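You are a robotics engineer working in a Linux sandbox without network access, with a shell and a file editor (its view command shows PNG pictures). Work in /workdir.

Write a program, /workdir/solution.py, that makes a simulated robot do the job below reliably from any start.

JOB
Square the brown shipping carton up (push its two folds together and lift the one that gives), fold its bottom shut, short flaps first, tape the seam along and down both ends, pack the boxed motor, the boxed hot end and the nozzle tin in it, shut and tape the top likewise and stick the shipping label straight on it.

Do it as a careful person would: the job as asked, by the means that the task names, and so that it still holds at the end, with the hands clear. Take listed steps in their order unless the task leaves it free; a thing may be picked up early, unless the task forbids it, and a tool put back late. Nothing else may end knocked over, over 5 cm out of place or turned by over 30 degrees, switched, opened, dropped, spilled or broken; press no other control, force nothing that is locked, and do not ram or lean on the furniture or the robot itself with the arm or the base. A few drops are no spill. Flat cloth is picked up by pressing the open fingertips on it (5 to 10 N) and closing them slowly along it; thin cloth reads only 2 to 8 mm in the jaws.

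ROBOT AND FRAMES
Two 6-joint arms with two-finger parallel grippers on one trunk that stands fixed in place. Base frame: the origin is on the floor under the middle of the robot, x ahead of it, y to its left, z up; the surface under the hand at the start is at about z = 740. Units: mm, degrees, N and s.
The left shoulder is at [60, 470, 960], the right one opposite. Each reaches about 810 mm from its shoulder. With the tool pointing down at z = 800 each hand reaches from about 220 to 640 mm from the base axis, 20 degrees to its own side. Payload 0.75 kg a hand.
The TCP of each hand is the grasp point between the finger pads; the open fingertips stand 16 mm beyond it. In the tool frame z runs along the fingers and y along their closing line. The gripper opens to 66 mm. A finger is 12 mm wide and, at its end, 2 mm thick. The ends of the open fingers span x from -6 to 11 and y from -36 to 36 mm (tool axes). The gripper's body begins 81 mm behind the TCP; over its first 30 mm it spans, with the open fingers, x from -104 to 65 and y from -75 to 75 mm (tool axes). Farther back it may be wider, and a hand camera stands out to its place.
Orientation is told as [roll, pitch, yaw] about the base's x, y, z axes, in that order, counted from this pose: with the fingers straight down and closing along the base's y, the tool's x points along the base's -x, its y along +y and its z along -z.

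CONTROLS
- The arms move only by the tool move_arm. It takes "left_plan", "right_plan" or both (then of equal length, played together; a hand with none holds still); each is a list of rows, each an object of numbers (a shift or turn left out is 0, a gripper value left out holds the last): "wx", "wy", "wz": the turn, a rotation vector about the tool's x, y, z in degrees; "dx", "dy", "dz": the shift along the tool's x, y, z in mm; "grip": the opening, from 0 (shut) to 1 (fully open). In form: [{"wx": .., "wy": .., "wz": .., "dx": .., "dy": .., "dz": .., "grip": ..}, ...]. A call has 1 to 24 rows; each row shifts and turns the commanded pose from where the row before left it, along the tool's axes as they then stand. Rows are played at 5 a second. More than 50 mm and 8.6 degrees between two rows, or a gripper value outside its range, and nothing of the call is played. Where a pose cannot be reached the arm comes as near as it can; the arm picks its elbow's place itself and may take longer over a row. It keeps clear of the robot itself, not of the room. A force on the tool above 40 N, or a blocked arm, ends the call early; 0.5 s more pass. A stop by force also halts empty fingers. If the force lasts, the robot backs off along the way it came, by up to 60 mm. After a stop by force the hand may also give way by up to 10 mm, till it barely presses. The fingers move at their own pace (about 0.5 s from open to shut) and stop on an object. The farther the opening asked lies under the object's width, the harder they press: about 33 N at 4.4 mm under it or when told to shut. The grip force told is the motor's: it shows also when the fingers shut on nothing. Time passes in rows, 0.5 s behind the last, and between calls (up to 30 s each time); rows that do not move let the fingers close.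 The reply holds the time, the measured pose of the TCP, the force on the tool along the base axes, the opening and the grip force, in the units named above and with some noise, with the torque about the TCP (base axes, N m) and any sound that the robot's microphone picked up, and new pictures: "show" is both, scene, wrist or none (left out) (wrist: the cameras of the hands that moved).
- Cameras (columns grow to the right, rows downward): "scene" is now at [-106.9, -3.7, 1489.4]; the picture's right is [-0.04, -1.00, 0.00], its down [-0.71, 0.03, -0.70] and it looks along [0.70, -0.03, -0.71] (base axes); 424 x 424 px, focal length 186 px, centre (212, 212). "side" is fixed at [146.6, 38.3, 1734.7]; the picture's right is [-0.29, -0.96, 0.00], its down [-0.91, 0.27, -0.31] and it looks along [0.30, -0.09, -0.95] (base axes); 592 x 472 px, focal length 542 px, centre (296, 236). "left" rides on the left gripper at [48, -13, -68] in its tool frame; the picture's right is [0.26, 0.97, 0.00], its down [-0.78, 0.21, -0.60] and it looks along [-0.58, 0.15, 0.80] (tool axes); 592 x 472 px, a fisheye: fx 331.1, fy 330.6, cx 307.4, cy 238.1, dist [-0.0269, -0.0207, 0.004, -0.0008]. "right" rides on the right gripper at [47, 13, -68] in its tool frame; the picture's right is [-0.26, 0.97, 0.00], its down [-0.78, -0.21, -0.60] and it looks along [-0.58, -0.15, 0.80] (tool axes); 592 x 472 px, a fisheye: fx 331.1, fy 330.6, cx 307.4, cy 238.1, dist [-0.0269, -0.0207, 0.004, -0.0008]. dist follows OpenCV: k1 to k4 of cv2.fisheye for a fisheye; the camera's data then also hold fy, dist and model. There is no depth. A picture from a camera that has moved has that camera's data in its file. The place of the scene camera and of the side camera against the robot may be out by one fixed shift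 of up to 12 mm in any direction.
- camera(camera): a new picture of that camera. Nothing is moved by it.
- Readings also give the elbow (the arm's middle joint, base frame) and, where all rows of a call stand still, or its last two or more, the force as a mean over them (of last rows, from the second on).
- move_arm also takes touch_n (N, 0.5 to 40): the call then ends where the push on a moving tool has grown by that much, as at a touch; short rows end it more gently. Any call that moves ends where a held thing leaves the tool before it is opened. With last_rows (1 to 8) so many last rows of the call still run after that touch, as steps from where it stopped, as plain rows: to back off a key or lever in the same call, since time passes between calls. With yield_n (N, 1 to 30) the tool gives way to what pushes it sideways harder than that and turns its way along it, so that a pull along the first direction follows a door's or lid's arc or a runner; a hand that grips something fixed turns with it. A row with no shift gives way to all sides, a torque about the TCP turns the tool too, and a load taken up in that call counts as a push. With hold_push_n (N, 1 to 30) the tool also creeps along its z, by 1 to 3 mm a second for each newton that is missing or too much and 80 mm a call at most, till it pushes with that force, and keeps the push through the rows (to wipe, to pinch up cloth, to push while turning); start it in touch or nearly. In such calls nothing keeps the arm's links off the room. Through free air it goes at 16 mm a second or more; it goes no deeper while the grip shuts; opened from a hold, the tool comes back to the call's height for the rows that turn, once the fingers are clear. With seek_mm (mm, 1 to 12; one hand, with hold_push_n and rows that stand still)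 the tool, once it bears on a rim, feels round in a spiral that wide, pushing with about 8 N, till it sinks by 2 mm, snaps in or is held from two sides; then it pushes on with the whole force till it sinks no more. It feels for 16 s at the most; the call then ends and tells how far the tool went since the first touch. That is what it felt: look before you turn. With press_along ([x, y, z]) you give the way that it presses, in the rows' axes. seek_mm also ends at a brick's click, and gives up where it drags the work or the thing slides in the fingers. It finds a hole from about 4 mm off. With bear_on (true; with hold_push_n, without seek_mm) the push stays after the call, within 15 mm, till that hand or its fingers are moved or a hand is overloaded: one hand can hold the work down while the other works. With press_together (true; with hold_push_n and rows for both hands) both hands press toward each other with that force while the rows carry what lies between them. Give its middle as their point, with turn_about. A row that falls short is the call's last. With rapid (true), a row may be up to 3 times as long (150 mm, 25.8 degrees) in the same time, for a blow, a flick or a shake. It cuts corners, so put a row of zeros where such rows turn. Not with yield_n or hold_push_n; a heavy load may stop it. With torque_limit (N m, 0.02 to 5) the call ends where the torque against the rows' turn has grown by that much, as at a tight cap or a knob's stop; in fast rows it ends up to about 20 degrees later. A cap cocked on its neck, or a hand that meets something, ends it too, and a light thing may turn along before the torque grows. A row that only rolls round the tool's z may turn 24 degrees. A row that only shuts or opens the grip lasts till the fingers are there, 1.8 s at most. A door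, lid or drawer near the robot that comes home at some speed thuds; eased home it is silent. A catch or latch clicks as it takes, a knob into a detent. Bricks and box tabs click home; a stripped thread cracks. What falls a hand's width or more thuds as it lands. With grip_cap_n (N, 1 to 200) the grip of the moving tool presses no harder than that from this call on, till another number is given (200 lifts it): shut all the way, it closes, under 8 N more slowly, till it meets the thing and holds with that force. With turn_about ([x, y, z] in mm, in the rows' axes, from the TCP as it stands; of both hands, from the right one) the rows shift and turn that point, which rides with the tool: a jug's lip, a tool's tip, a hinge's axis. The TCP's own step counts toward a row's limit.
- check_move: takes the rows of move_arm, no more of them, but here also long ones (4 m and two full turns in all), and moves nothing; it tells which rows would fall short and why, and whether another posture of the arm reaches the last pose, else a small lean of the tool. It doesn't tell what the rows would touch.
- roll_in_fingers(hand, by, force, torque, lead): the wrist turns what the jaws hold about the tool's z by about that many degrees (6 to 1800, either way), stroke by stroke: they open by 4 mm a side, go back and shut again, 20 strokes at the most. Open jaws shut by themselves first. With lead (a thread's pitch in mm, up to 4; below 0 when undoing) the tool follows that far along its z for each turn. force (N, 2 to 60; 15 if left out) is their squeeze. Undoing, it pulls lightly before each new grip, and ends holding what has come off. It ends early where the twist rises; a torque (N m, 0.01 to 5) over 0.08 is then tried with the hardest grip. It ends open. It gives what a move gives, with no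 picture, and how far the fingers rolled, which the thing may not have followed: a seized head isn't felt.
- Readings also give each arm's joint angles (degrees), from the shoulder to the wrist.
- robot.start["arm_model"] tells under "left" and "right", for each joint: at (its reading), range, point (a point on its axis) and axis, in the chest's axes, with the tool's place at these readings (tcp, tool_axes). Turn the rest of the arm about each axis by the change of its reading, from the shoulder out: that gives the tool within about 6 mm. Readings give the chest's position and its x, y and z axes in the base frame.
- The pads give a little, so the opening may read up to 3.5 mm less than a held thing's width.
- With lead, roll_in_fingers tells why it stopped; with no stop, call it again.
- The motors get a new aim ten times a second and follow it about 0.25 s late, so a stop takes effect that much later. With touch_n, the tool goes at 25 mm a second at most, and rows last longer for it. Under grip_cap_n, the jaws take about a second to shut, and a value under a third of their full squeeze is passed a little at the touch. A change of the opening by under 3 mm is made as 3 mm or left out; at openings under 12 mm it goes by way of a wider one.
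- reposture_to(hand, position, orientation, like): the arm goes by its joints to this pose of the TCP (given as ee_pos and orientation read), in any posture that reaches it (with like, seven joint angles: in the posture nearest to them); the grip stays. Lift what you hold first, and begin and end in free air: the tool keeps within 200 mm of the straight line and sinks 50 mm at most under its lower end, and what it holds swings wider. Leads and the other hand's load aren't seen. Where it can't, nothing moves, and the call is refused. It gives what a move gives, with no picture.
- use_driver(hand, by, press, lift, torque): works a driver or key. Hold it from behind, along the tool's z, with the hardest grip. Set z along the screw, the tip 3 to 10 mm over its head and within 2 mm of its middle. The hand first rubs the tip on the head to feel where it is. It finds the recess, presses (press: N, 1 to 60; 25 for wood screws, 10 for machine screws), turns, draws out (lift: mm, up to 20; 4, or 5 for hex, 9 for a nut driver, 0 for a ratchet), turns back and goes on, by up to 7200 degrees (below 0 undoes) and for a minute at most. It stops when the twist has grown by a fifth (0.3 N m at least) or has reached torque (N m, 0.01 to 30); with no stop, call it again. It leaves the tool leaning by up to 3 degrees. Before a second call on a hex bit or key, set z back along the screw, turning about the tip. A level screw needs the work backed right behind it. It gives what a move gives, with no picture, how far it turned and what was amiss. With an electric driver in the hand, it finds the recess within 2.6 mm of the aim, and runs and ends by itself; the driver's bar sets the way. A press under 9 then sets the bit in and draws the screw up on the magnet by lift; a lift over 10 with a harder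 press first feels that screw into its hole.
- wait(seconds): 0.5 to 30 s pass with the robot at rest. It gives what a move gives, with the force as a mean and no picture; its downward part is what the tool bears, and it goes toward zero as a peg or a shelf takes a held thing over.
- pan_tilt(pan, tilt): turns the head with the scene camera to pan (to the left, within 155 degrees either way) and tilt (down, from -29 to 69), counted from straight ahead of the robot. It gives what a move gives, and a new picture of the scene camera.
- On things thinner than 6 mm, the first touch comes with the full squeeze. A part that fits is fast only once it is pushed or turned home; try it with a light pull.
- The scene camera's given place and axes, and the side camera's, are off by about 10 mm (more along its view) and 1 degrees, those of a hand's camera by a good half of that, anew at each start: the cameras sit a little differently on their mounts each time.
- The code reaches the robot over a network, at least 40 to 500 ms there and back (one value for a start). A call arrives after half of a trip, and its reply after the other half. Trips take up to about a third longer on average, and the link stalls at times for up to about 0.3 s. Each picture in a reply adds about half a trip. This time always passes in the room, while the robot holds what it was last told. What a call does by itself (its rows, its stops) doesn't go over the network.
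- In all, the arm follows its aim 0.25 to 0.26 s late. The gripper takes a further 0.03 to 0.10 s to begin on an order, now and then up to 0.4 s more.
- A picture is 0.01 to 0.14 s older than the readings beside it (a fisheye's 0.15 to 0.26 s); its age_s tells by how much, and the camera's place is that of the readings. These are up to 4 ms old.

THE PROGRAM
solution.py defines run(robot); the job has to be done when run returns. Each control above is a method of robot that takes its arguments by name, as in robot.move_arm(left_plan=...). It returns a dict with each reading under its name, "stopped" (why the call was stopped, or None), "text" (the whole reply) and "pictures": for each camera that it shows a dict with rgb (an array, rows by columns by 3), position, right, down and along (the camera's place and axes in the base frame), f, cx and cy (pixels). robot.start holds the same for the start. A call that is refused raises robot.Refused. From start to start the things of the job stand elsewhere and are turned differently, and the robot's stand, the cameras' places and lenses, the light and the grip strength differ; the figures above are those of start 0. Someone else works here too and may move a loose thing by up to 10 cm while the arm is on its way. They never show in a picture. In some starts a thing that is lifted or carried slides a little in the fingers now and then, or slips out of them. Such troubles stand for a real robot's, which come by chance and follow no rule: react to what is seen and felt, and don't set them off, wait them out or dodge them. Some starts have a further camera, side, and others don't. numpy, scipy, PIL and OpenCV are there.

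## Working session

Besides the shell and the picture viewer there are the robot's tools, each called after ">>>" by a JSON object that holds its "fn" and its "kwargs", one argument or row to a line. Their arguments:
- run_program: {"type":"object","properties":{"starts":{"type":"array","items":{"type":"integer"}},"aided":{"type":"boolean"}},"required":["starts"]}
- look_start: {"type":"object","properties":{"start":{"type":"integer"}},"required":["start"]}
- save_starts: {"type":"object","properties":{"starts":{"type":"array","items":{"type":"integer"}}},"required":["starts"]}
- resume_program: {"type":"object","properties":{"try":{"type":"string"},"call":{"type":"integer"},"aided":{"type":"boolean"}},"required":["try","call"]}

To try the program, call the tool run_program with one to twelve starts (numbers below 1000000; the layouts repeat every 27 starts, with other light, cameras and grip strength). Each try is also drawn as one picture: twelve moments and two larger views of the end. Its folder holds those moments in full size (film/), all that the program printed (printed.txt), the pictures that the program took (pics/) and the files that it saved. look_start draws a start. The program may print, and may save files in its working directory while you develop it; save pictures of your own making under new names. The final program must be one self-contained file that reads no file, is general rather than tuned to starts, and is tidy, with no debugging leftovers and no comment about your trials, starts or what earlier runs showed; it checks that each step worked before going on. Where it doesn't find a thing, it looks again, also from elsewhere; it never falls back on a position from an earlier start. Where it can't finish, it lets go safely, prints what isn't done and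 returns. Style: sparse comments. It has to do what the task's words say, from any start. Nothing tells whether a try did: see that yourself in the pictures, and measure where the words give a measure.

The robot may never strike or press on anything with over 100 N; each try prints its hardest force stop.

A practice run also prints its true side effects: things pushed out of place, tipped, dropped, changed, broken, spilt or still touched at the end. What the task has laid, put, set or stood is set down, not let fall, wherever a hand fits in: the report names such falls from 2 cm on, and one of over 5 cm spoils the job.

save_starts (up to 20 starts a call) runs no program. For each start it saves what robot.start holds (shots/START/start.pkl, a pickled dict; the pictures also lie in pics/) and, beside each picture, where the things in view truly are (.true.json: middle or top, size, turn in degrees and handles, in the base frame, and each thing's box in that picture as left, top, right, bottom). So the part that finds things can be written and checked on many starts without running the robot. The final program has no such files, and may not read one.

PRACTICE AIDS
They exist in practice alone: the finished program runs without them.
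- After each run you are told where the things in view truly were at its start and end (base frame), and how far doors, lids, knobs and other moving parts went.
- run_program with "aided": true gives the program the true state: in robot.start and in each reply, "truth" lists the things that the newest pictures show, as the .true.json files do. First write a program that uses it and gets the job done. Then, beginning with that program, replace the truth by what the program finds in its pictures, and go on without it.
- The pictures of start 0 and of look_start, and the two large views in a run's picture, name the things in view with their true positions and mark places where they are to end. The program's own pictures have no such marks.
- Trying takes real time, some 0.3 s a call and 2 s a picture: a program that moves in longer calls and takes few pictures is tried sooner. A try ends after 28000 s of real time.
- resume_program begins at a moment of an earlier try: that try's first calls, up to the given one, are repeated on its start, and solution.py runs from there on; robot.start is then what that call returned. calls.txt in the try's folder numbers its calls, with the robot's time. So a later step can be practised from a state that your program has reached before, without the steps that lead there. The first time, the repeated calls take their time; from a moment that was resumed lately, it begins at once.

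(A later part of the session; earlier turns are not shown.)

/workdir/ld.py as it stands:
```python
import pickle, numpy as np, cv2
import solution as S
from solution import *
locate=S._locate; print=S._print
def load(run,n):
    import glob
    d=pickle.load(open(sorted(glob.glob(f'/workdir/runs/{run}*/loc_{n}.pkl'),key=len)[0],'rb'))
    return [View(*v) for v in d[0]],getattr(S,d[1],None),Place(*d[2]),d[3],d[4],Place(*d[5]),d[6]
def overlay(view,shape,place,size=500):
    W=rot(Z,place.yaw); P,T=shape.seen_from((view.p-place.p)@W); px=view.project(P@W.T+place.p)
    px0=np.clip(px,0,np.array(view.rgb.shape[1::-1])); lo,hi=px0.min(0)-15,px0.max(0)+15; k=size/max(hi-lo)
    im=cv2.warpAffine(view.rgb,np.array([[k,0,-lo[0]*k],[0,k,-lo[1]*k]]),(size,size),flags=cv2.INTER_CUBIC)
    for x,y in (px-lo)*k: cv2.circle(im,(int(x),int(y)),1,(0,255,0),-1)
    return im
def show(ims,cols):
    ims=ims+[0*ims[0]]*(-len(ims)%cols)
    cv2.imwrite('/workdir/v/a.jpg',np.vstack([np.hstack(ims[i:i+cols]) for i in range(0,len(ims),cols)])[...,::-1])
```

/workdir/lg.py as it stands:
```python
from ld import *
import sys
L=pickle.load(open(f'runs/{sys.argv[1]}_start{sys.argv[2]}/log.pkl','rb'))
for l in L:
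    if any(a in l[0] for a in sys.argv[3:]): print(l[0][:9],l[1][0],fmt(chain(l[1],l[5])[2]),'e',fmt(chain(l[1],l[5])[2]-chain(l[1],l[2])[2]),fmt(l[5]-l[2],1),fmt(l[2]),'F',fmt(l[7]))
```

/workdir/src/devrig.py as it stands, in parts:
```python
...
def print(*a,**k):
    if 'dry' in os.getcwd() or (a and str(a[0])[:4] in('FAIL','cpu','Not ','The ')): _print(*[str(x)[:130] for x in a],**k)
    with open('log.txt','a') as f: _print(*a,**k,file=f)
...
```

```bash
cd /workdir && ./py lg.py 112 2002 take_label settle grip | tail -14; sed -n 542,556p runs/112_start2002/calls.txt | cut -c1-200; echo; for s in 2000 2001 2003 2004 2005; do ./py lg.py 112 $s take_label | cut -c1-160; echo; done
```

```text
settle r [560 -173 958] e [1 0 -4] [-0.0 0.5 -0.2 0.0 0.1 0.1] [22 24 89 51 34 -60] F [3 0 -7]
settle r [561 -173 959] e [1 -1 -3] [-0.0 0.4 -0.0 0.1 -0.3 0.1] [22 24 89 51 34 -60] F [14 6 -8]
grip r [446 -298 774] e [2 -2 -0] [-0.4 0.2 -0.0 -1.0 0.2 0.5] [34 26 130 -119 23 -33] F [-4 -2 3]
take_labe r [362 -524 935] e [-2 0 0] [-0.1 0.2 0.2 0.0 0.4 0.1] [-43 27 117 60 103 -60] F [2 -2 2]
take_labe r [362 -525 836] e [-2 -1 2] [-0.2 -0.1 0.1 -0.2 0.4 0.3] [-43 44 114 58 96 -71] F [-4 4 6]
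take_labe r [373 -465 827] e [-2 1 -1] [-0.0 0.4 0.2 -0.1 0.3 0.3] [-35 44 120 66 91 -75] F [4 -3 -8]
settle r [376 -466 829] e [1 0 0] [0.1 0.1 -0.1 0.2 0.2 -0.3] [-35 44 120 66 91 -75] F [-2 0 -5]
grip r [377 -467 829] e [2 -0 1] [0.1 -0.0 -0.3 0.1 0.1 1.0] [-35 44 120 66 91 -75] F [1 -1 -8]
take_labe r [348 -465 878] e [-2 1 0] [0.1 0.3 -0.0 -0.3 0.4 -0.3] [-37 33 127 63 93 -72] F [6 -4 -7]
take_labe r [365 -68 936] e [-1 -0 2] [0.1 -0.3 0.3 0.4 0.3 -0.3] [36 26 121 125 63 -63] F [-5 -6 2]
take_labe r [357 -68 867] e [1 -0 2] [-0.0 -0.2 0.1 0.3 0.2 -0.5] [37 37 121 130 69 -73] F [-4 -4 5]
settle l [441 -53 870] e [-1 4 -10] [-0.1 0.4 0.8 -0.1 -0.0 0.1] [49 52 47 21 59 -46] F [-12 14 -0]
settle l [441 -56 872] e [-1 1 -8] [0.1 0.6 0.1 -0.2 -0.0 -0.3] [49 52 47 21 59 -46] F [-1 1 -3]
settle l [441 -59 878] e [-1 -2 -2] [0.2 0.3 -0.1 0.1 -0.4 0.0] [49 52 47 21 59 -46] F [10 -12 -4]
542 1423.5 s camera
543 1428.6 s move_arm
544 1430.2 s move_arm
545 1432.6 s move_arm
546 1433.8 s move_arm
547 1435.7 s move_arm
548 1438.7 s move_arm
549 1444.4 s move_arm
550 1447.6 s move_arm
551 1450.1 s move_arm
552 1450.7 s camera
553 1451.5 s camera
554 1454.1 s move_arm
555 1455.7 s move_arm
556 1456.2 s camera

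take_labe r [340 -524 940] e [-2 2 1] [-0.0 -0.1 0.5 0.2 0.3 -0.1] [-46 25 121 57 104 -61] F [1 -1 2]
take_labe r [341 -525 840] e [-1 0 1] [0.1 0.3 -0.3 -0.2 0.7 -0.1] [-46 42 117 55 96 -73] F [-2 3 5]
take_labe r [351 -465 833] e [-1 2 -1] [0.2 0.5 0.0 -0.0 0.5 0.1] [-37 42 124 63 91 -77] F [3 -4 -8]
take_labe r [326 -466 884] e [-1 1 0] [-0.1 -0.1 0.3 -0.0 0.0 -0.1] [-40 30 131 61 93 -74] F [4 -3 -8]
take_labe r [360 -66 944] e [0 1 4] [0.2 -0.6 0.0 0.3 -0.4 -0.1] [37 24 123 128 61 -64] F [-5 -3 3]
take_labe r [352 -66 873] e [2 1 4] [-0.1 -0.4 -0.2 -0.0 -0.2 0.3] [38 36 123 133 69 -75] F [-2 -3 4]

take_labe r [317 -469 940] e [-2 1 1] [-0.0 -0.1 0.2 -0.3 0.4 0.2] [-45 15 141 67 93 -68] F [2 -2 3]
take_labe r [319 -471 837] e [0 -1 -2] [-0.2 0.8 -0.4 -0.0 0.2 -0.4] [-45 38 137 67 86 -86] F [-2 2 6]
take_labe r [339 -414 835] e [-3 2 2] [-0.1 -0.1 0.8 0.2 0.3 -0.4] [-32 40 140 81 84 -89] F [1 -1 1]
take_labe r [316 -409 882] e [-2 1 -1] [-0.0 0.5 0.2 -0.3 0.1 0.4] [-34 26 148 78 85 -84] F [2 -1 -8]
take_labe r [360 -69 939] e [-2 -1 0] [0.1 -0.2 0.5 0.4 0.3 0.2] [37 24 122 127 62 -64] F [-5 -4 3]
take_labe r [352 -69 869] e [-0 -1 -0] [-0.0 0.1 0.2 0.4 0.5 -0.1] [38 36 123 132 69 -74] F [-4 -2 6]

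take_labe r [367 -537 939] e [-2 2 0] [0.2 0.1 0.4 -0.0 0.3 0.1] [-43 29 111 57 107 -58] F [-0 1 2]
take_labe r [369 -538 841] e [0 1 3] [0.3 -0.1 -0.1 0.0 0.7 0.3] [-43 45 108 55 99 -69] F [-4 4 4]
take_labe r [376 -480 828] e [-1 -0 -4] [-0.1 0.8 -0.0 0.1 -0.3 -0.4] [-35 44 115 62 94 -72] F [4 -4 -7]
take_labe r [350 -482 883] e [-2 -1 1] [-0.2 -0.3 0.2 -0.5 0.1 0.0] [-38 34 122 60 96 -69] F [4 -4 -6]
take_labe r [361 -68 942] e [-0 -1 3] [0.1 -0.6 0.3 0.3 -0.3 -0.2] [37 24 123 129 61 -64] F [-5 -4 2]
take_labe r [353 -68 873] e [2 -1 5] [-0.2 -0.7 0.1 0.1 -0.2 0.1] [38 36 123 134 69 -75] F [-4 -3 5]

take_labe r [334 -477 938] e [-1 1 1] [0.0 0.1 0.2 0.1 0.5 -0.1] [-41 21 129 61 99 -64] F [1 -1 3]
take_labe r [335 -479 837] e [-0 -0 0] [-0.1 0.1 -0.1 -0.1 0.2 0.1] [-41 41 126 60 91 -78] F [-3 2 4]
take_labe r [345 -419 832] e [-2 1 1] [-0.1 0.1 0.3 -0.3 0.5 0.1] [-30 41 130 70 87 -82] F [2 -2 3]
take_labe r [322 -418 879] e [-1 1 -1] [0.2 0.4 0.1 0.1 0.0 0.2] [-33 29 138 68 89 -78] F [4 -2 -9]
take_labe r [362 -70 935] e [-0 -1 -2] [-0.1 0.2 0.0 -0.2 0.1 0.5] [37 24 123 127 62 -64] F [-5 -4 4]
take_labe r [352 -69 867] e [-0 0 0] [0.1 0.1 0.1 0.4 0.2 0.0] [38 36 123 133 69 -74] F [-4 -3 5]

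take_labe r [387 -509 933] e [-2 0 -0] [-0.1 0.2 0.2 -0.1 0.4 -0.3] [-37 30 111 60 105 -57] F [1 -1 2]
take_labe r [387 -510 834] e [-2 -1 0] [-0.3 0.0 0.2 -0.2 0.2 0.0] [-37 46 107 58 98 -68] F [-6 3 5]
take_labe r [392 -448 826] e [-2 2 -2] [0.1 0.4 0.5 0.3 0.0 0.1] [-29 45 114 65 93 -71] F [6 -4 -8]
take_labe r [367 -452 878] e [-2 1 1] [0.0 0.2 0.1 -0.1 0.6 0.3] [-32 35 121 63 95 -69] F [5 -2 -7]
take_labe r [361 -67 936] e [-2 0 2] [0.0 -0.2 0.2 -0.2 0.5 0.4] [37 25 122 127 62 -64] F [-5 -5 3]
take_labe r [354 -68 868] e [0 -0 4] [-0.0 -0.4 0.2 0.3 0.5 -0.1] [38 37 122 132 69 -74] F [-4 -3 6]
```

```bash
cd /workdir; ls runs/112_start2002/pics | tail -20; cat picat.py mont.py
```

```text
592_scene.json
592_scene.png
595_left.json
595_left.png
596_scene.json
596_scene.png
607_left.json
607_left.png
608_scene.json
608_scene.png
627_left.json
627_left.png
628_right.json
628_right.png
629_scene.json
629_scene.png
631_left.json
631_left.png
632_scene.json
632_scene.png
# picat.py RUNDIR call... -> picture files of camera calls
import sys,os,re
d='runs/'+sys.argv[1]
calls=[l.split() for l in open(d+'/calls.txt') if l[0].isdigit()]
cams=[int(c[0]) for c in calls if c[3]=='camera']
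P=sorted(f for f in os.listdir(d+'/pics') if f.endswith('png'))
P=P[len(P)-len(cams):]
m=dict(zip(cams,P))
print(' '.join(d+'/pics/'+m[int(c)] for c in sys.argv[2:]))
import sys, cv2, numpy as np, os
# mont.py out cols scale files...
out, cols, sc = sys.argv[1], int(sys.argv[2]), float(sys.argv[3])
ims=[]
for f in sys.argv[4:]:
    im=cv2.imread(f); im=cv2.resize(im,None,fx=sc,fy=sc,interpolation=cv2.INTER_CUBIC if sc>1 else cv2.INTER_AREA)
    cv2.putText(im,os.path.basename(f)[:-4],(3,14),0,0.5,(0,255,255),1); ims.append(im)
H=max(i.shape[0] for i in ims); W=max(i.shape[1] for i in ims)
rows=(len(ims)+cols-1)//cols
M=np.zeros((rows*H,cols*W,3),np.uint8)
for k,im in enumerate(ims): M[k//cols*H:k//cols*H+im.shape[0],k%cols*W:k%cols*W+im.shape[1]]=im
cv2.imwrite(out,M)
```

```bash
cd /workdir && ./py mont.py v/a.jpg 3 1 $(./py picat.py 112_start2002 541 542 552 553 592 593) && ./py - <<'E'
import json,glob
for f in sorted(glob.glob('/workdir/shots/0/pics/*.true.json'))[:4]:
    for t in json.load(open(f)) if isinstance(json.load(open(f)),list) else json.load(open(f)).get('things',[]):
        if 'feeder' in t['name'] or 'label' in t['name']: print(t)
E
```

```text
{'name': 'shipping label', 'centre': [396.0, -428.0, 829.0], 'size': [76.0, 114.0, 0.0], 'yaw': -93.0, 'tilt': 0, 'foot_top_z': [828.0, 830.0]}
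{'name': 'shipping label', 'centre': [396.0, -428.0, 829.0], 'size': [76.0, 114.0, 0.0], 'yaw': -93.0, 'tilt': 0, 'foot_top_z': [828.0, 830.0], 'box': [17, 206, 82, 282]}
{'name': 'shipping label', 'centre': [396.0, -428.0, 829.0], 'size': [76.0, 114.0, 0.0], 'yaw': -93.0, 'tilt': 0, 'foot_top_z': [828.0, 830.0], 'box': [293, 220, 318, 240]}
{'name': 'shipping label', 'centre': [396.0, -428.0, 829.0], 'size': [76.0, 114.0, 0.0], 'yaw': -93.0, 'tilt': 0, 'foot_top_z': [828.0, 830.0], 'box': [478, 153, 540, 217]}
```

View /workdir/v/a.jpg

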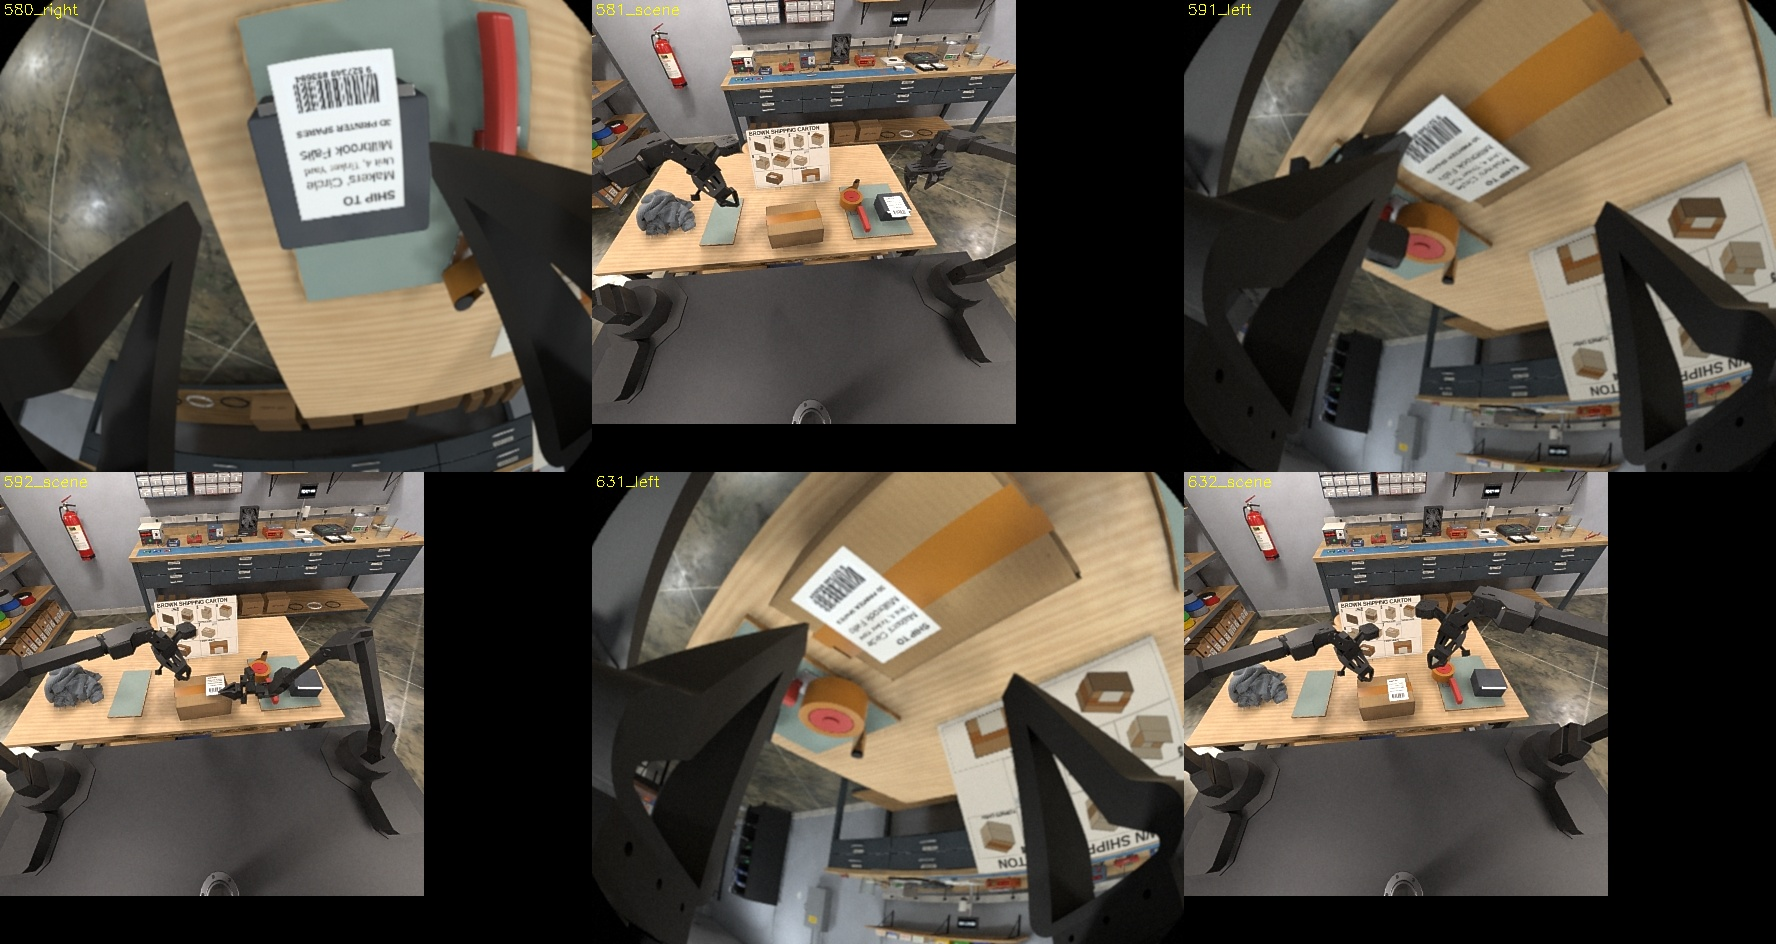

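```bash
cd /workdir && cp final.py solution.py && cp final.py final_112.py && python3 -m py_compile solution.py && grep -n "truth\|open(\|pickle" solution.py
```

```text
(no output)
```

>>> {"fn": "run_program", "kwargs": {
  "starts": [3011,3012,3013,3014,3015,3016,3017,3018,3019,3020,3021,3022]
}}

```text
start 3011: the program ran to its end; ended at 1324 s after 610 calls; force stops 0; side effects: none; picture: runs/113_start3011/film.png
truly, at the start (base frame, mm): brown shipping carton middle [452.0, 99.0, 742.0], turned -109.0 degrees; boxed motor middle [517.0, 320.0, 775.0], turned -85.0 degrees; brown shipping carton inside top [410.0, 114.0, 818.0], turned -109.0 degrees; boxed hot end middle [425.0, 320.0, 769.0], turned -94.0 degrees; nozzle tin middle [335.0, 315.0, 766.0], turned -90.0 degrees; shipping label middle [441.0, -424.0, 829.0], turned -82.0 degrees; brown shipping carton back bottom flap middle [319.0, -13.0, 751.0], turned to 0.0 degrees (shut 90.0, open 0.0); brown shipping carton back wall middle [403.0, -42.0, 751.0], turned to 178.0 degrees (shut 90.0, open 0.0); order board middle [427.0, 320.0, 747.0], turned -90.0 degrees; brown shipping carton back top flap middle [486.0, -72.0, 751.0], turned to 0.0 degrees (shut 90.0, open 0.0); red tape gun middle [481.0, -268.0, 783.0], turned 10.0 degrees; brown shipping carton front bottom flap middle [369.0, 129.0, 742.0], turned to 0.0 degrees (shut 90.0, open 0.0); brown shipping carton left bottom flap middle [384.0, 160.0, 748.0], turned to 0.0 degrees (shut 90.0, open 0.0); brown shipping carton left wall middle [464.0, 132.0, 748.0], turned to 2.0 degrees (shut 90.0, open 0.0); brown shipping carton front top flap middle [536.0, 70.0, 742.0], turned to 0.0 degrees (shut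 90.0, open 0.0); grey work t-shirt middle [522.0, 633.0, 784.0], its own corners (two of the hem, then the upper outer ends) [[428.0, 625.0, 743.0], [532.0, 651.0, 742.0], [441.0, 504.0, 752.0], [453.0, 692.0, 741.0]], the middle of its top edge [632.0, 601.0, 745.0], 12% lying open
truly, at the end (base frame, mm): brown shipping carton middle [462.0, 24.0, 792.0], turned -87.0 degrees; boxed motor middle [343.0, 13.0, 766.0], turned -85.0 degrees; brown shipping carton inside top [385.0, 20.0, 748.0], turned -87.0 degrees; boxed hot end middle [426.0, 13.0, 762.0], turned -87.0 degrees; nozzle tin middle [382.0, 83.0, 759.0], turned -97.0 degrees; shipping label middle [384.0, -40.0, 845.0], turned -87.0 degrees; label feeder middle [466.0, -420.0, 791.0], turned -82.0 degrees; order board middle [427.0, 320.0, 747.0], turned -90.0 degrees; packing tool board middle [495.0, -347.0, 747.0], turned -82.0 degrees; red tape gun middle [481.0, -251.0, 783.0], turned 10.0 degrees; brown shipping carton left wall middle [380.0, 129.0, 792.0], turned to 87.4 degrees (shut 90.0, open 0.0); brown shipping carton left top flap middle [383.0, 91.0, 839.0], turned to 90.0 degrees (shut 90.0, open 0.0); brown shipping carton right wall middle [391.0, -95.0, 792.0], turned to 87.4 degrees (shut 90.0, open 0.0); brown shipping carton right top flap middle [388.0, -57.0, 839.0], turned to 90.0 degrees (shut 90.0, open 0.0); grey work t-shirt middle [522.0, 633.0, 784.0], its own corners (two of the hem, then the upper outer ends) [[428.0, 625.0, 743.0], [532.0, 651.0, 742.0], [441.0, 504.0, 752.0], [453.0, 692.0, 741.0]], the middle of its top edge [632.0, 601.0, 745.0], 12% lying open; brown shipping carton back top flap middle [347.0, 12.0, 843.0], turned to 90.2 degrees (shut 90.0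, open 0.0)
truly, parts that move: brown shipping carton back bottom flap turns from 90 (shut) to 0 (open) degrees: 0 at the start, -25.5 to 90.4 on the way, 90 at the end; brown shipping carton back wall turns from 90 (shut) to 0 (open) degrees: 178 at the start, 45 to 178 on the way, 92.6 at the end; brown shipping carton back top flap turns from 90 (shut) to 0 (open) degrees: 0 at the start, -57.7 to 90.3 on the way, 90.2 at the end; brown shipping carton front bottom flap turns from 90 (shut) to 0 (open) degrees: 0 at the start, -2.3 to 90.3 on the way, 90 at the end; brown shipping carton left bottom flap turns from 90 (shut) to 0 (open) degrees: 0 at the start, -2.8 to 156 on the way, 89.7 at the end; brown shipping carton left wall turns from 90 (shut) to 0 (open) degrees: 2 at the start, 2 to 135 on the way, 87.4 at the end; brown shipping carton front top flap turns from 90 (shut) to 0 (open) degrees: 0 at the start, -61 to 90.4 on the way, 90.3 at the end; brown shipping carton right top flap turns from 90 (shut) to 0 (open) degrees: -0 at the start, -0 to 154.4 on the way, 90 at the end
The carton is packed, taped and labelled.

start 3012: the program ran to its end; ended at 1537 s after 672 calls; force stops 0; side effects: none; picture: runs/113_start3012/film.png
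truly, at the start (base frame, mm): boxed motor middle [560.0, 342.0, 775.0], turned -87.0 degrees; brown shipping carton inside top [393.0, 75.0, 818.0], turned -81.0 degrees; boxed hot end middle [468.0, 346.0, 769.0], turned -96.0 degrees; nozzle tin middle [378.0, 345.0, 766.0], turned -92.0 degrees; shipping label middle [407.0, -402.0, 829.0], turned -92.0 degrees; brown shipping carton back bottom flap middle [373.0, -80.0, 751.0], turned to 0.0 degrees (shut 90.0, open 0.0); brown shipping carton back wall middle [461.0, -66.0, 751.0], turned to 178.0 degrees (shut 90.0, open 0.0); brown shipping carton front bottom flap middle [349.0, 68.0, 742.0], turned to 0.0 degrees (shut 90.0, open 0.0); brown shipping carton left bottom flap middle [347.0, 103.0, 748.0], turned to 0.0 degrees (shut 90.0, open 0.0); brown shipping carton back top flap middle [548.0, -52.0, 751.0], turned to 0.0 degrees (shut 90.0, open 0.0); brown shipping carton left wall middle [431.0, 117.0, 748.0], turned to 2.0 degrees (shut 90.0, open 0.0); red tape gun middle [473.0, -255.0, 783.0], turned 0.0 degrees; brown shipping carton front top flap middle [525.0, 96.0, 742.0], turned to 0.0 degrees (shut 90.0, open 0.0); brown shipping carton left top flap middle [515.0, 130.0, 748.0], turned to 0.0 degrees (shut 90.0, open 0.0); order board middle [470.0, 346.0, 747.0], turned -92.0 degrees; packing tool board middle [474.0, -336.0, 747.0], turned -92.0 degrees
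truly, at the end (base frame, mm): brown shipping carton middle [476.0, 10.0, 792.0], turned -88.0 degrees; boxed motor middle [358.0, 2.0, 766.0], turned -86.0 degrees; brown shipping carton inside top [400.0, 8.0, 748.0], turned -88.0 degrees; boxed hot end middle [439.0, -2.0, 762.0], turned -90.0 degrees; nozzle tin middle [397.0, 70.0, 759.0], turned -101.0 degrees; shipping label middle [396.0, -53.0, 845.0], turned -91.0 degrees; label feeder middle [433.0, -403.0, 791.0], turned -92.0 degrees; order board middle [470.0, 346.0, 747.0], turned -92.0 degrees; packing tool board middle [474.0, -336.0, 747.0], turned -92.0 degrees; red tape gun middle [472.0, -238.0, 783.0], turned 0.0 degrees; brown shipping carton left wall middle [396.0, 116.0, 792.0], turned to 87.4 degrees (shut 90.0, open 0.0); brown shipping carton left top flap middle [399.0, 78.0, 839.0], turned to 90.0 degrees (shut 90.0, open 0.0); brown shipping carton right wall middle [403.0, -107.0, 792.0], turned to 87.4 degrees (shut 90.0, open 0.0); brown shipping carton right top flap middle [400.0, -69.0, 839.0], turned to 90.0 degrees (shut 90.0, open 0.0); grey work t-shirt middle [522.0, 632.0, 784.0], its own corners (two of the hem, then the upper outer ends) [[428.0, 624.0, 743.0], [532.0, 651.0, 742.0], [441.0, 504.0, 752.0], [453.0, 692.0, 741.0]], the middle of its top edge [632.0, 600.0, 745.0], 12% lying open
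truly, parts that move: brown shipping carton back bottom flap turns from 90 (shut) to 0 (open) degrees: 0 at the start, -24 to 90.4 on the way, 90 at the end; brown shipping carton back wall turns from 90 (shut) to 0 (open) degrees: 178 at the start, 45 to 178 on the way, 92.6 at the end; brown shipping carton front bottom flap turns from 90 (shut) to 0 (open) degrees: 0 at the start, -2.4 to 90.4 on the way, 90 at the end; brown shipping carton left bottom flap turns from 90 (shut) to 0 (open) degrees: 0 at the start, -1.5 to 156.1 on the way, 89.7 at the end; brown shipping carton back top flap turns from 90 (shut) to 0 (open) degrees: 0 at the start, -57.7 to 90.4 on the way, 90.2 at the end; brown shipping carton left wall turns from 90 (shut) to 0 (open) degrees: 2 at the start, 2 to 135 on the way, 87.4 at the end; brown shipping carton front top flap turns from 90 (shut) to 0 (open) degrees: 0 at the start, -58.2 to 90.4 on the way, 90.3 at the end; brown shipping carton left top flap turns from 90 (shut) to 0 (open) degrees: 0 at the start, -1 to 152.3 on the way, 90 at the end
The carton is packed, taped and labelled.

start 3013: the program ran to its end; ended at 1275 s after 575 calls; force stops 0; side effects: none; picture: runs/113_start3013/film.png
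truly, at the start (base frame, mm): boxed motor middle [564.0, 334.0, 775.0], turned -77.0 degrees; brown shipping carton inside top [427.0, 93.0, 818.0], turned -92.0 degrees; boxed hot end middle [473.0, 321.0, 769.0], turned -86.0 degrees; nozzle tin middle [384.0, 305.0, 766.0], turned -82.0 degrees; shipping label middle [435.0, -420.0, 829.0], turned -88.0 degrees; brown shipping carton back bottom flap middle [378.0, -55.0, 751.0], turned to 0.0 degrees (shut 90.0, open 0.0); brown shipping carton left bottom flap middle [387.0, 130.0, 748.0], turned to 0.0 degrees (shut 90.0, open 0.0); brown shipping carton back wall middle [466.0, -58.0, 751.0], turned to 178.0 degrees (shut 90.0, open 0.0); order board middle [475.0, 322.0, 747.0], turned -82.0 degrees; brown shipping carton front bottom flap middle [382.0, 95.0, 742.0], turned to 0.0 degrees (shut 90.0, open 0.0); brown shipping carton left wall middle [472.0, 127.0, 748.0], turned to 2.0 degrees (shut 90.0, open 0.0); brown shipping carton back top flap middle [555.0, -61.0, 751.0], turned to 0.0 degrees (shut 90.0, open 0.0); brown shipping carton left top flap middle [557.0, 124.0, 748.0], turned to 0.0 degrees (shut 90.0, open 0.0); red tape gun middle [492.0, -269.0, 783.0], turned 4.0 degrees; brown shipping carton front top flap middle [560.0, 89.0, 742.0], turned to 0.0 degrees (shut 90.0, open 0.0); packing tool board middle [497.0, -350.0, 747.0], turned -88.0 degrees
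truly, at the end (base frame, mm): brown shipping carton middle [471.0, 16.0, 792.0], turned -89.0 degrees; boxed motor middle [352.0, 10.0, 766.0], turned -88.0 degrees; brown shipping carton inside top [394.0, 14.0, 748.0], turned -89.0 degrees; boxed hot end middle [434.0, 7.0, 762.0], turned -89.0 degrees; nozzle tin middle [394.0, 81.0, 759.0], turned -90.0 degrees; shipping label middle [390.0, -42.0, 845.0], turned -90.0 degrees; label feeder middle [461.0, -419.0, 791.0], turned -88.0 degrees; order board middle [475.0, 322.0, 747.0], turned -82.0 degrees; packing tool board middle [497.0, -350.0, 747.0], turned -88.0 degrees; red tape gun middle [487.0, -256.0, 783.0], turned 2.0 degrees; brown shipping carton left wall middle [391.0, 123.0, 792.0], turned to 87.4 degrees (shut 90.0, open 0.0); brown shipping carton left top flap middle [394.0, 85.0, 839.0], turned to 90.0 degrees (shut 90.0, open 0.0); grey work t-shirt middle [522.0, 632.0, 784.0], its own corners (two of the hem, then the upper outer ends) [[428.0, 624.0, 743.0], [532.0, 651.0, 742.0], [441.0, 504.0, 752.0], [453.0, 692.0, 741.0]], the middle of its top edge [632.0, 600.0, 745.0], 12% lying open; brown shipping carton right wall middle [397.0, -101.0, 792.0], turned to 87.4 degrees (shut 90.0, open 0.0); brown shipping carton right top flap middle [395.0, -63.0, 839.0], turned to 90.0 degrees (shut 90.0, open 0.0)
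truly, parts that move: brown shipping carton back bottom flap turns from 90 (shut) to 0 (open) degrees: 0 at the start, -8.3 to 90.4 on the way, 90 at the end; brown shipping carton left bottom flap turns from 90 (shut) to 0 (open) degrees: 0 at the start, -1.2 to 155.1 on the way, 89.7 at the end; brown shipping carton back wall turns from 90 (shut) to 0 (open) degrees: 178 at the start, 45 to 178 on the way, 92.6 at the end; brown shipping carton front bottom flap turns from 90 (shut) to 0 (open) degrees: 0 at the start, -3.4 to 90.3 on the way, 90 at the end; brown shipping carton left wall turns from 90 (shut) to 0 (open) degrees: 2 at the start, 2 to 135 on the way, 87.4 at the end; brown shipping carton back top flap turns from 90 (shut) to 0 (open) degrees: 0 at the start, -58.6 to 90.3 on the way, 90.2 at the end; brown shipping carton left top flap turns from 90 (shut) to 0 (open) degrees: 0 at the start, -1.3 to 152 on the way, 90 at the end; brown shipping carton front top flap turns from 90 (shut) to 0 (open) degrees: 0 at the start, -61.6 to 90.4 on the way, 90.3 at the end
The carton is packed, taped and labelled.

start 3014: the program ran to its end; ended at 1331 s after 575 calls; force stops 0; side effects: none; picture: runs/113_start3014/film.png
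truly, at the start (base frame, mm): brown shipping carton middle [461.0, 92.0, 742.0], turned -96.0 degrees; boxed motor middle [562.0, 348.0, 775.0], turned -91.0 degrees; brown shipping carton inside top [416.0, 97.0, 818.0], turned -96.0 degrees; boxed hot end middle [470.0, 358.0, 769.0], turned -100.0 degrees; nozzle tin middle [380.0, 364.0, 766.0], turned -96.0 degrees; shipping label middle [403.0, -397.0, 829.0], turned -103.0 degrees; brown shipping carton back bottom flap middle [355.0, -47.0, 751.0], turned to 0.0 degrees (shut 90.0, open 0.0); brown shipping carton back wall middle [444.0, -57.0, 751.0], turned to 178.0 degrees (shut 90.0, open 0.0); brown shipping carton left bottom flap middle [380.0, 137.0, 748.0], turned to 0.0 degrees (shut 90.0, open 0.0); order board middle [472.0, 358.0, 747.0], turned -96.0 degrees; brown shipping carton left wall middle [465.0, 127.0, 748.0], turned to 2.0 degrees (shut 90.0, open 0.0); brown shipping carton front bottom flap middle [372.0, 102.0, 742.0], turned to 0.0 degrees (shut 90.0, open 0.0); brown shipping carton back top flap middle [532.0, -67.0, 751.0], turned to 0.0 degrees (shut 90.0, open 0.0); red tape gun middle [498.0, -266.0, 783.0], turned -11.0 degrees; brown shipping carton left top flap middle [549.0, 118.0, 748.0], turned to 0.0 degrees (shut 90.0, open 0.0); brown shipping carton front top flap middle [549.0, 82.0, 742.0], turned to 0.0 degrees (shut 90.0, open 0.0)
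truly, at the end (base frame, mm): brown shipping carton middle [469.0, 20.0, 792.0], turned -87.0 degrees; boxed motor middle [350.0, 9.0, 766.0], turned -86.0 degrees; brown shipping carton inside top [392.0, 16.0, 748.0], turned -87.0 degrees; boxed hot end middle [433.0, 10.0, 762.0], turned -88.0 degrees; shipping label middle [394.0, -46.0, 845.0], turned -86.0 degrees; label feeder middle [428.0, -403.0, 791.0], turned -103.0 degrees; order board middle [472.0, 358.0, 747.0], turned -96.0 degrees; packing tool board middle [482.0, -345.0, 747.0], turned -103.0 degrees; red tape gun middle [500.0, -251.0, 783.0], turned -11.0 degrees; brown shipping carton left wall middle [387.0, 125.0, 792.0], turned to 87.5 degrees (shut 90.0, open 0.0); brown shipping carton left top flap middle [390.0, 87.0, 839.0], turned to 90.0 degrees (shut 90.0, open 0.0); brown shipping carton right wall middle [398.0, -99.0, 792.0], turned to 87.5 degrees (shut 90.0, open 0.0); brown shipping carton right top flap middle [395.0, -61.0, 839.0], turned to 90.0 degrees (shut 90.0, open 0.0); grey work t-shirt middle [522.0, 633.0, 784.0], its own corners (two of the hem, then the upper outer ends) [[428.0, 625.0, 743.0], [532.0, 651.0, 742.0], [441.0, 504.0, 752.0], [453.0, 692.0, 741.0]], the middle of its top edge [632.0, 601.0, 745.0], 12% lying open
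truly, parts that move: brown shipping carton back bottom flap turns from 90 (shut) to 0 (open) degrees: 0 at the start, -24.7 to 90.4 on the way, 90 at the end; brown shipping carton back wall turns from 90 (shut) to 0 (open) degrees: 178 at the start, 45 to 178 on the way, 92.5 at the end; brown shipping carton left bottom flap turns from 90 (shut) to 0 (open) degrees: 0 at the start, -0.5 to 155.3 on the way, 89.7 at the end; brown shipping carton left wall turns from 90 (shut) to 0 (open) degrees: 2 at the start, 2 to 135 on the way, 87.5 at the end; brown shipping carton front bottom flap turns from 90 (shut) to 0 (open) degrees: 0 at the start, -2.6 to 90.3 on the way, 90 at the end; brown shipping carton back top flap turns from 90 (shut) to 0 (open) degrees: 0 at the start, -62.7 to 90.4 on the way, 90.2 at the end; brown shipping carton left top flap turns from 90 (shut) to 0 (open) degrees: 0 at the start, -0.7 to 152.1 on the way, 90 at the end; brown shipping carton front top flap turns from 90 (shut) to 0 (open) degrees: 0 at the start, -61.2 to 90.4 on the way, 90.3 at the end
The carton is packed, taped and labelled.

start 3015: the program ran to its end; ended at 1415 s after 618 calls; force stops 0; side effects: none; picture: runs/113_start3015/film.png
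truly, at the start (base frame, mm): brown shipping carton middle [396.0, 52.0, 742.0], turned -72.0 degrees; boxed motor middle [566.0, 328.0, 775.0], turned -83.0 degrees; brown shipping carton inside top [354.0, 38.0, 818.0], turned -72.0 degrees; boxed hot end middle [474.0, 325.0, 769.0], turned -92.0 degrees; nozzle tin middle [384.0, 318.0, 766.0], turned -88.0 degrees; shipping label middle [403.0, -439.0, 829.0], turned -92.0 degrees; brown shipping carton back bottom flap middle [358.0, -118.0, 751.0], turned to 0.0 degrees (shut 90.0, open 0.0); brown shipping carton back wall middle [443.0, -91.0, 751.0], turned to 178.0 degrees (shut 90.0, open 0.0); brown shipping carton front bottom flap middle [312.0, 25.0, 742.0], turned to 0.0 degrees (shut 90.0, open 0.0); brown shipping carton left bottom flap middle [305.0, 59.0, 748.0], turned to 0.0 degrees (shut 90.0, open 0.0); brown shipping carton left wall middle [386.0, 85.0, 748.0], turned to 2.0 degrees (shut 90.0, open 0.0); brown shipping carton back top flap middle [527.0, -63.0, 751.0], turned to 0.0 degrees (shut 90.0, open 0.0); order board middle [476.0, 325.0, 747.0], turned -88.0 degrees; brown shipping carton front top flap middle [481.0, 79.0, 742.0], turned to 0.0 degrees (shut 90.0, open 0.0); brown shipping carton left top flap middle [466.0, 112.0, 748.0], turned to 0.0 degrees (shut 90.0, open 0.0); red tape gun middle [470.0, -292.0, 783.0], turned 0.0 degrees
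truly, at the end (base frame, mm): brown shipping carton middle [470.0, 18.0, 792.0], turned -88.0 degrees; boxed motor middle [353.0, 13.0, 766.0], turned -88.0 degrees; brown shipping carton inside top [394.0, 16.0, 748.0], turned -88.0 degrees; boxed hot end middle [432.0, 9.0, 762.0], turned -87.0 degrees; nozzle tin middle [391.0, 81.0, 759.0], turned -97.0 degrees; shipping label middle [392.0, -42.0, 845.0], turned -89.0 degrees; label feeder middle [429.0, -439.0, 791.0], turned -92.0 degrees; packing tool board middle [470.0, -373.0, 747.0], turned -92.0 degrees; red tape gun middle [465.0, -275.0, 783.0], turned 0.0 degrees; order board middle [476.0, 325.0, 747.0], turned -88.0 degrees; brown shipping carton left wall middle [390.0, 125.0, 792.0], turned to 87.4 degrees (shut 90.0, open 0.0); brown shipping carton left top flap middle [393.0, 87.0, 839.0], turned to 90.0 degrees (shut 90.0, open 0.0); brown shipping carton right wall middle [397.0, -99.0, 792.0], turned to 87.4 degrees (shut 90.0, open 0.0); brown shipping carton right top flap middle [394.0, -61.0, 839.0], turned to 90.0 degrees (shut 90.0, open 0.0); grey work t-shirt middle [522.0, 632.0, 784.0], its own corners (two of the hem, then the upper outer ends) [[428.0, 624.0, 743.0], [532.0, 651.0, 742.0], [441.0, 504.0, 752.0], [453.0, 692.0, 741.0]], the middle of its top edge [632.0, 600.0, 745.0], 12% lying open
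truly, parts that move: brown shipping carton back bottom flap turns from 90 (shut) to 0 (open) degrees: 0 at the start, -24.2 to 90.3 on the way, 90 at the end; brown shipping carton back wall turns from 90 (shut) to 0 (open) degrees: 178 at the start, 45 to 178 on the way, 92.6 at the end; brown shipping carton front bottom flap turns from 90 (shut) to 0 (open) degrees: 0 at the start, -2.5 to 90.3 on the way, 90 at the end; brown shipping carton left bottom flap turns from 90 (shut) to 0 (open) degrees: 0 at the start, -0.8 to 156.2 on the way, 89.7 at the end; brown shipping carton left wall turns from 90 (shut) to 0 (open) degrees: 2 at the start, 2 to 135 on the way, 87.4 at the end; brown shipping carton back top flap turns from 90 (shut) to 0 (open) degrees: 0 at the start, -57.9 to 90.4 on the way, 90.2 at the end; brown shipping carton front top flap turns from 90 (shut) to 0 (open) degrees: 0 at the start, -60.9 to 90.4 on the way, 90.3 at the end; brown shipping carton left top flap turns from 90 (shut) to 0 (open) degrees: 0 at the start, -0.3 to 151.8 on the way, 90 at the end
The carton is packed, taped and labelled.

start 3016: the program ran to its end; ended at 1521 s after 606 calls; force stops 0; side effects: none; picture: runs/113_start3016/film.png
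truly, at the start (base frame, mm): brown shipping carton middle [471.0, 65.0, 742.0], turned -86.0 degrees; boxed motor middle [539.0, 332.0, 775.0], turned -86.0 degrees; brown shipping carton inside top [427.0, 62.0, 818.0], turned -86.0 degrees; boxed hot end middle [447.0, 334.0, 769.0], turned -95.0 degrees; nozzle tin middle [357.0, 332.0, 766.0], turned -91.0 degrees; shipping label middle [403.0, -419.0, 829.0], turned -94.0 degrees; brown shipping carton back bottom flap middle [393.0, -90.0, 751.0], turned to 0.0 degrees (shut 90.0, open 0.0); brown shipping carton front bottom flap middle [383.0, 60.0, 742.0], turned to 0.0 degrees (shut 90.0, open 0.0); brown shipping carton left bottom flap middle [384.0, 95.0, 748.0], turned to 0.0 degrees (shut 90.0, open 0.0); brown shipping carton back wall middle [481.0, -84.0, 751.0], turned to 178.0 degrees (shut 90.0, open 0.0); brown shipping carton left wall middle [469.0, 100.0, 748.0], turned to 2.0 degrees (shut 90.0, open 0.0); brown shipping carton back top flap middle [570.0, -78.0, 751.0], turned to 0.0 degrees (shut 90.0, open 0.0); brown shipping carton front top flap middle [560.0, 71.0, 742.0], turned to 0.0 degrees (shut 90.0, open 0.0); brown shipping carton left top flap middle [554.0, 106.0, 748.0], turned to 0.0 degrees (shut 90.0, open 0.0); order board middle [449.0, 334.0, 747.0], turned -91.0 degrees; red tape gun middle [475.0, -274.0, 783.0], turned -2.0 degrees
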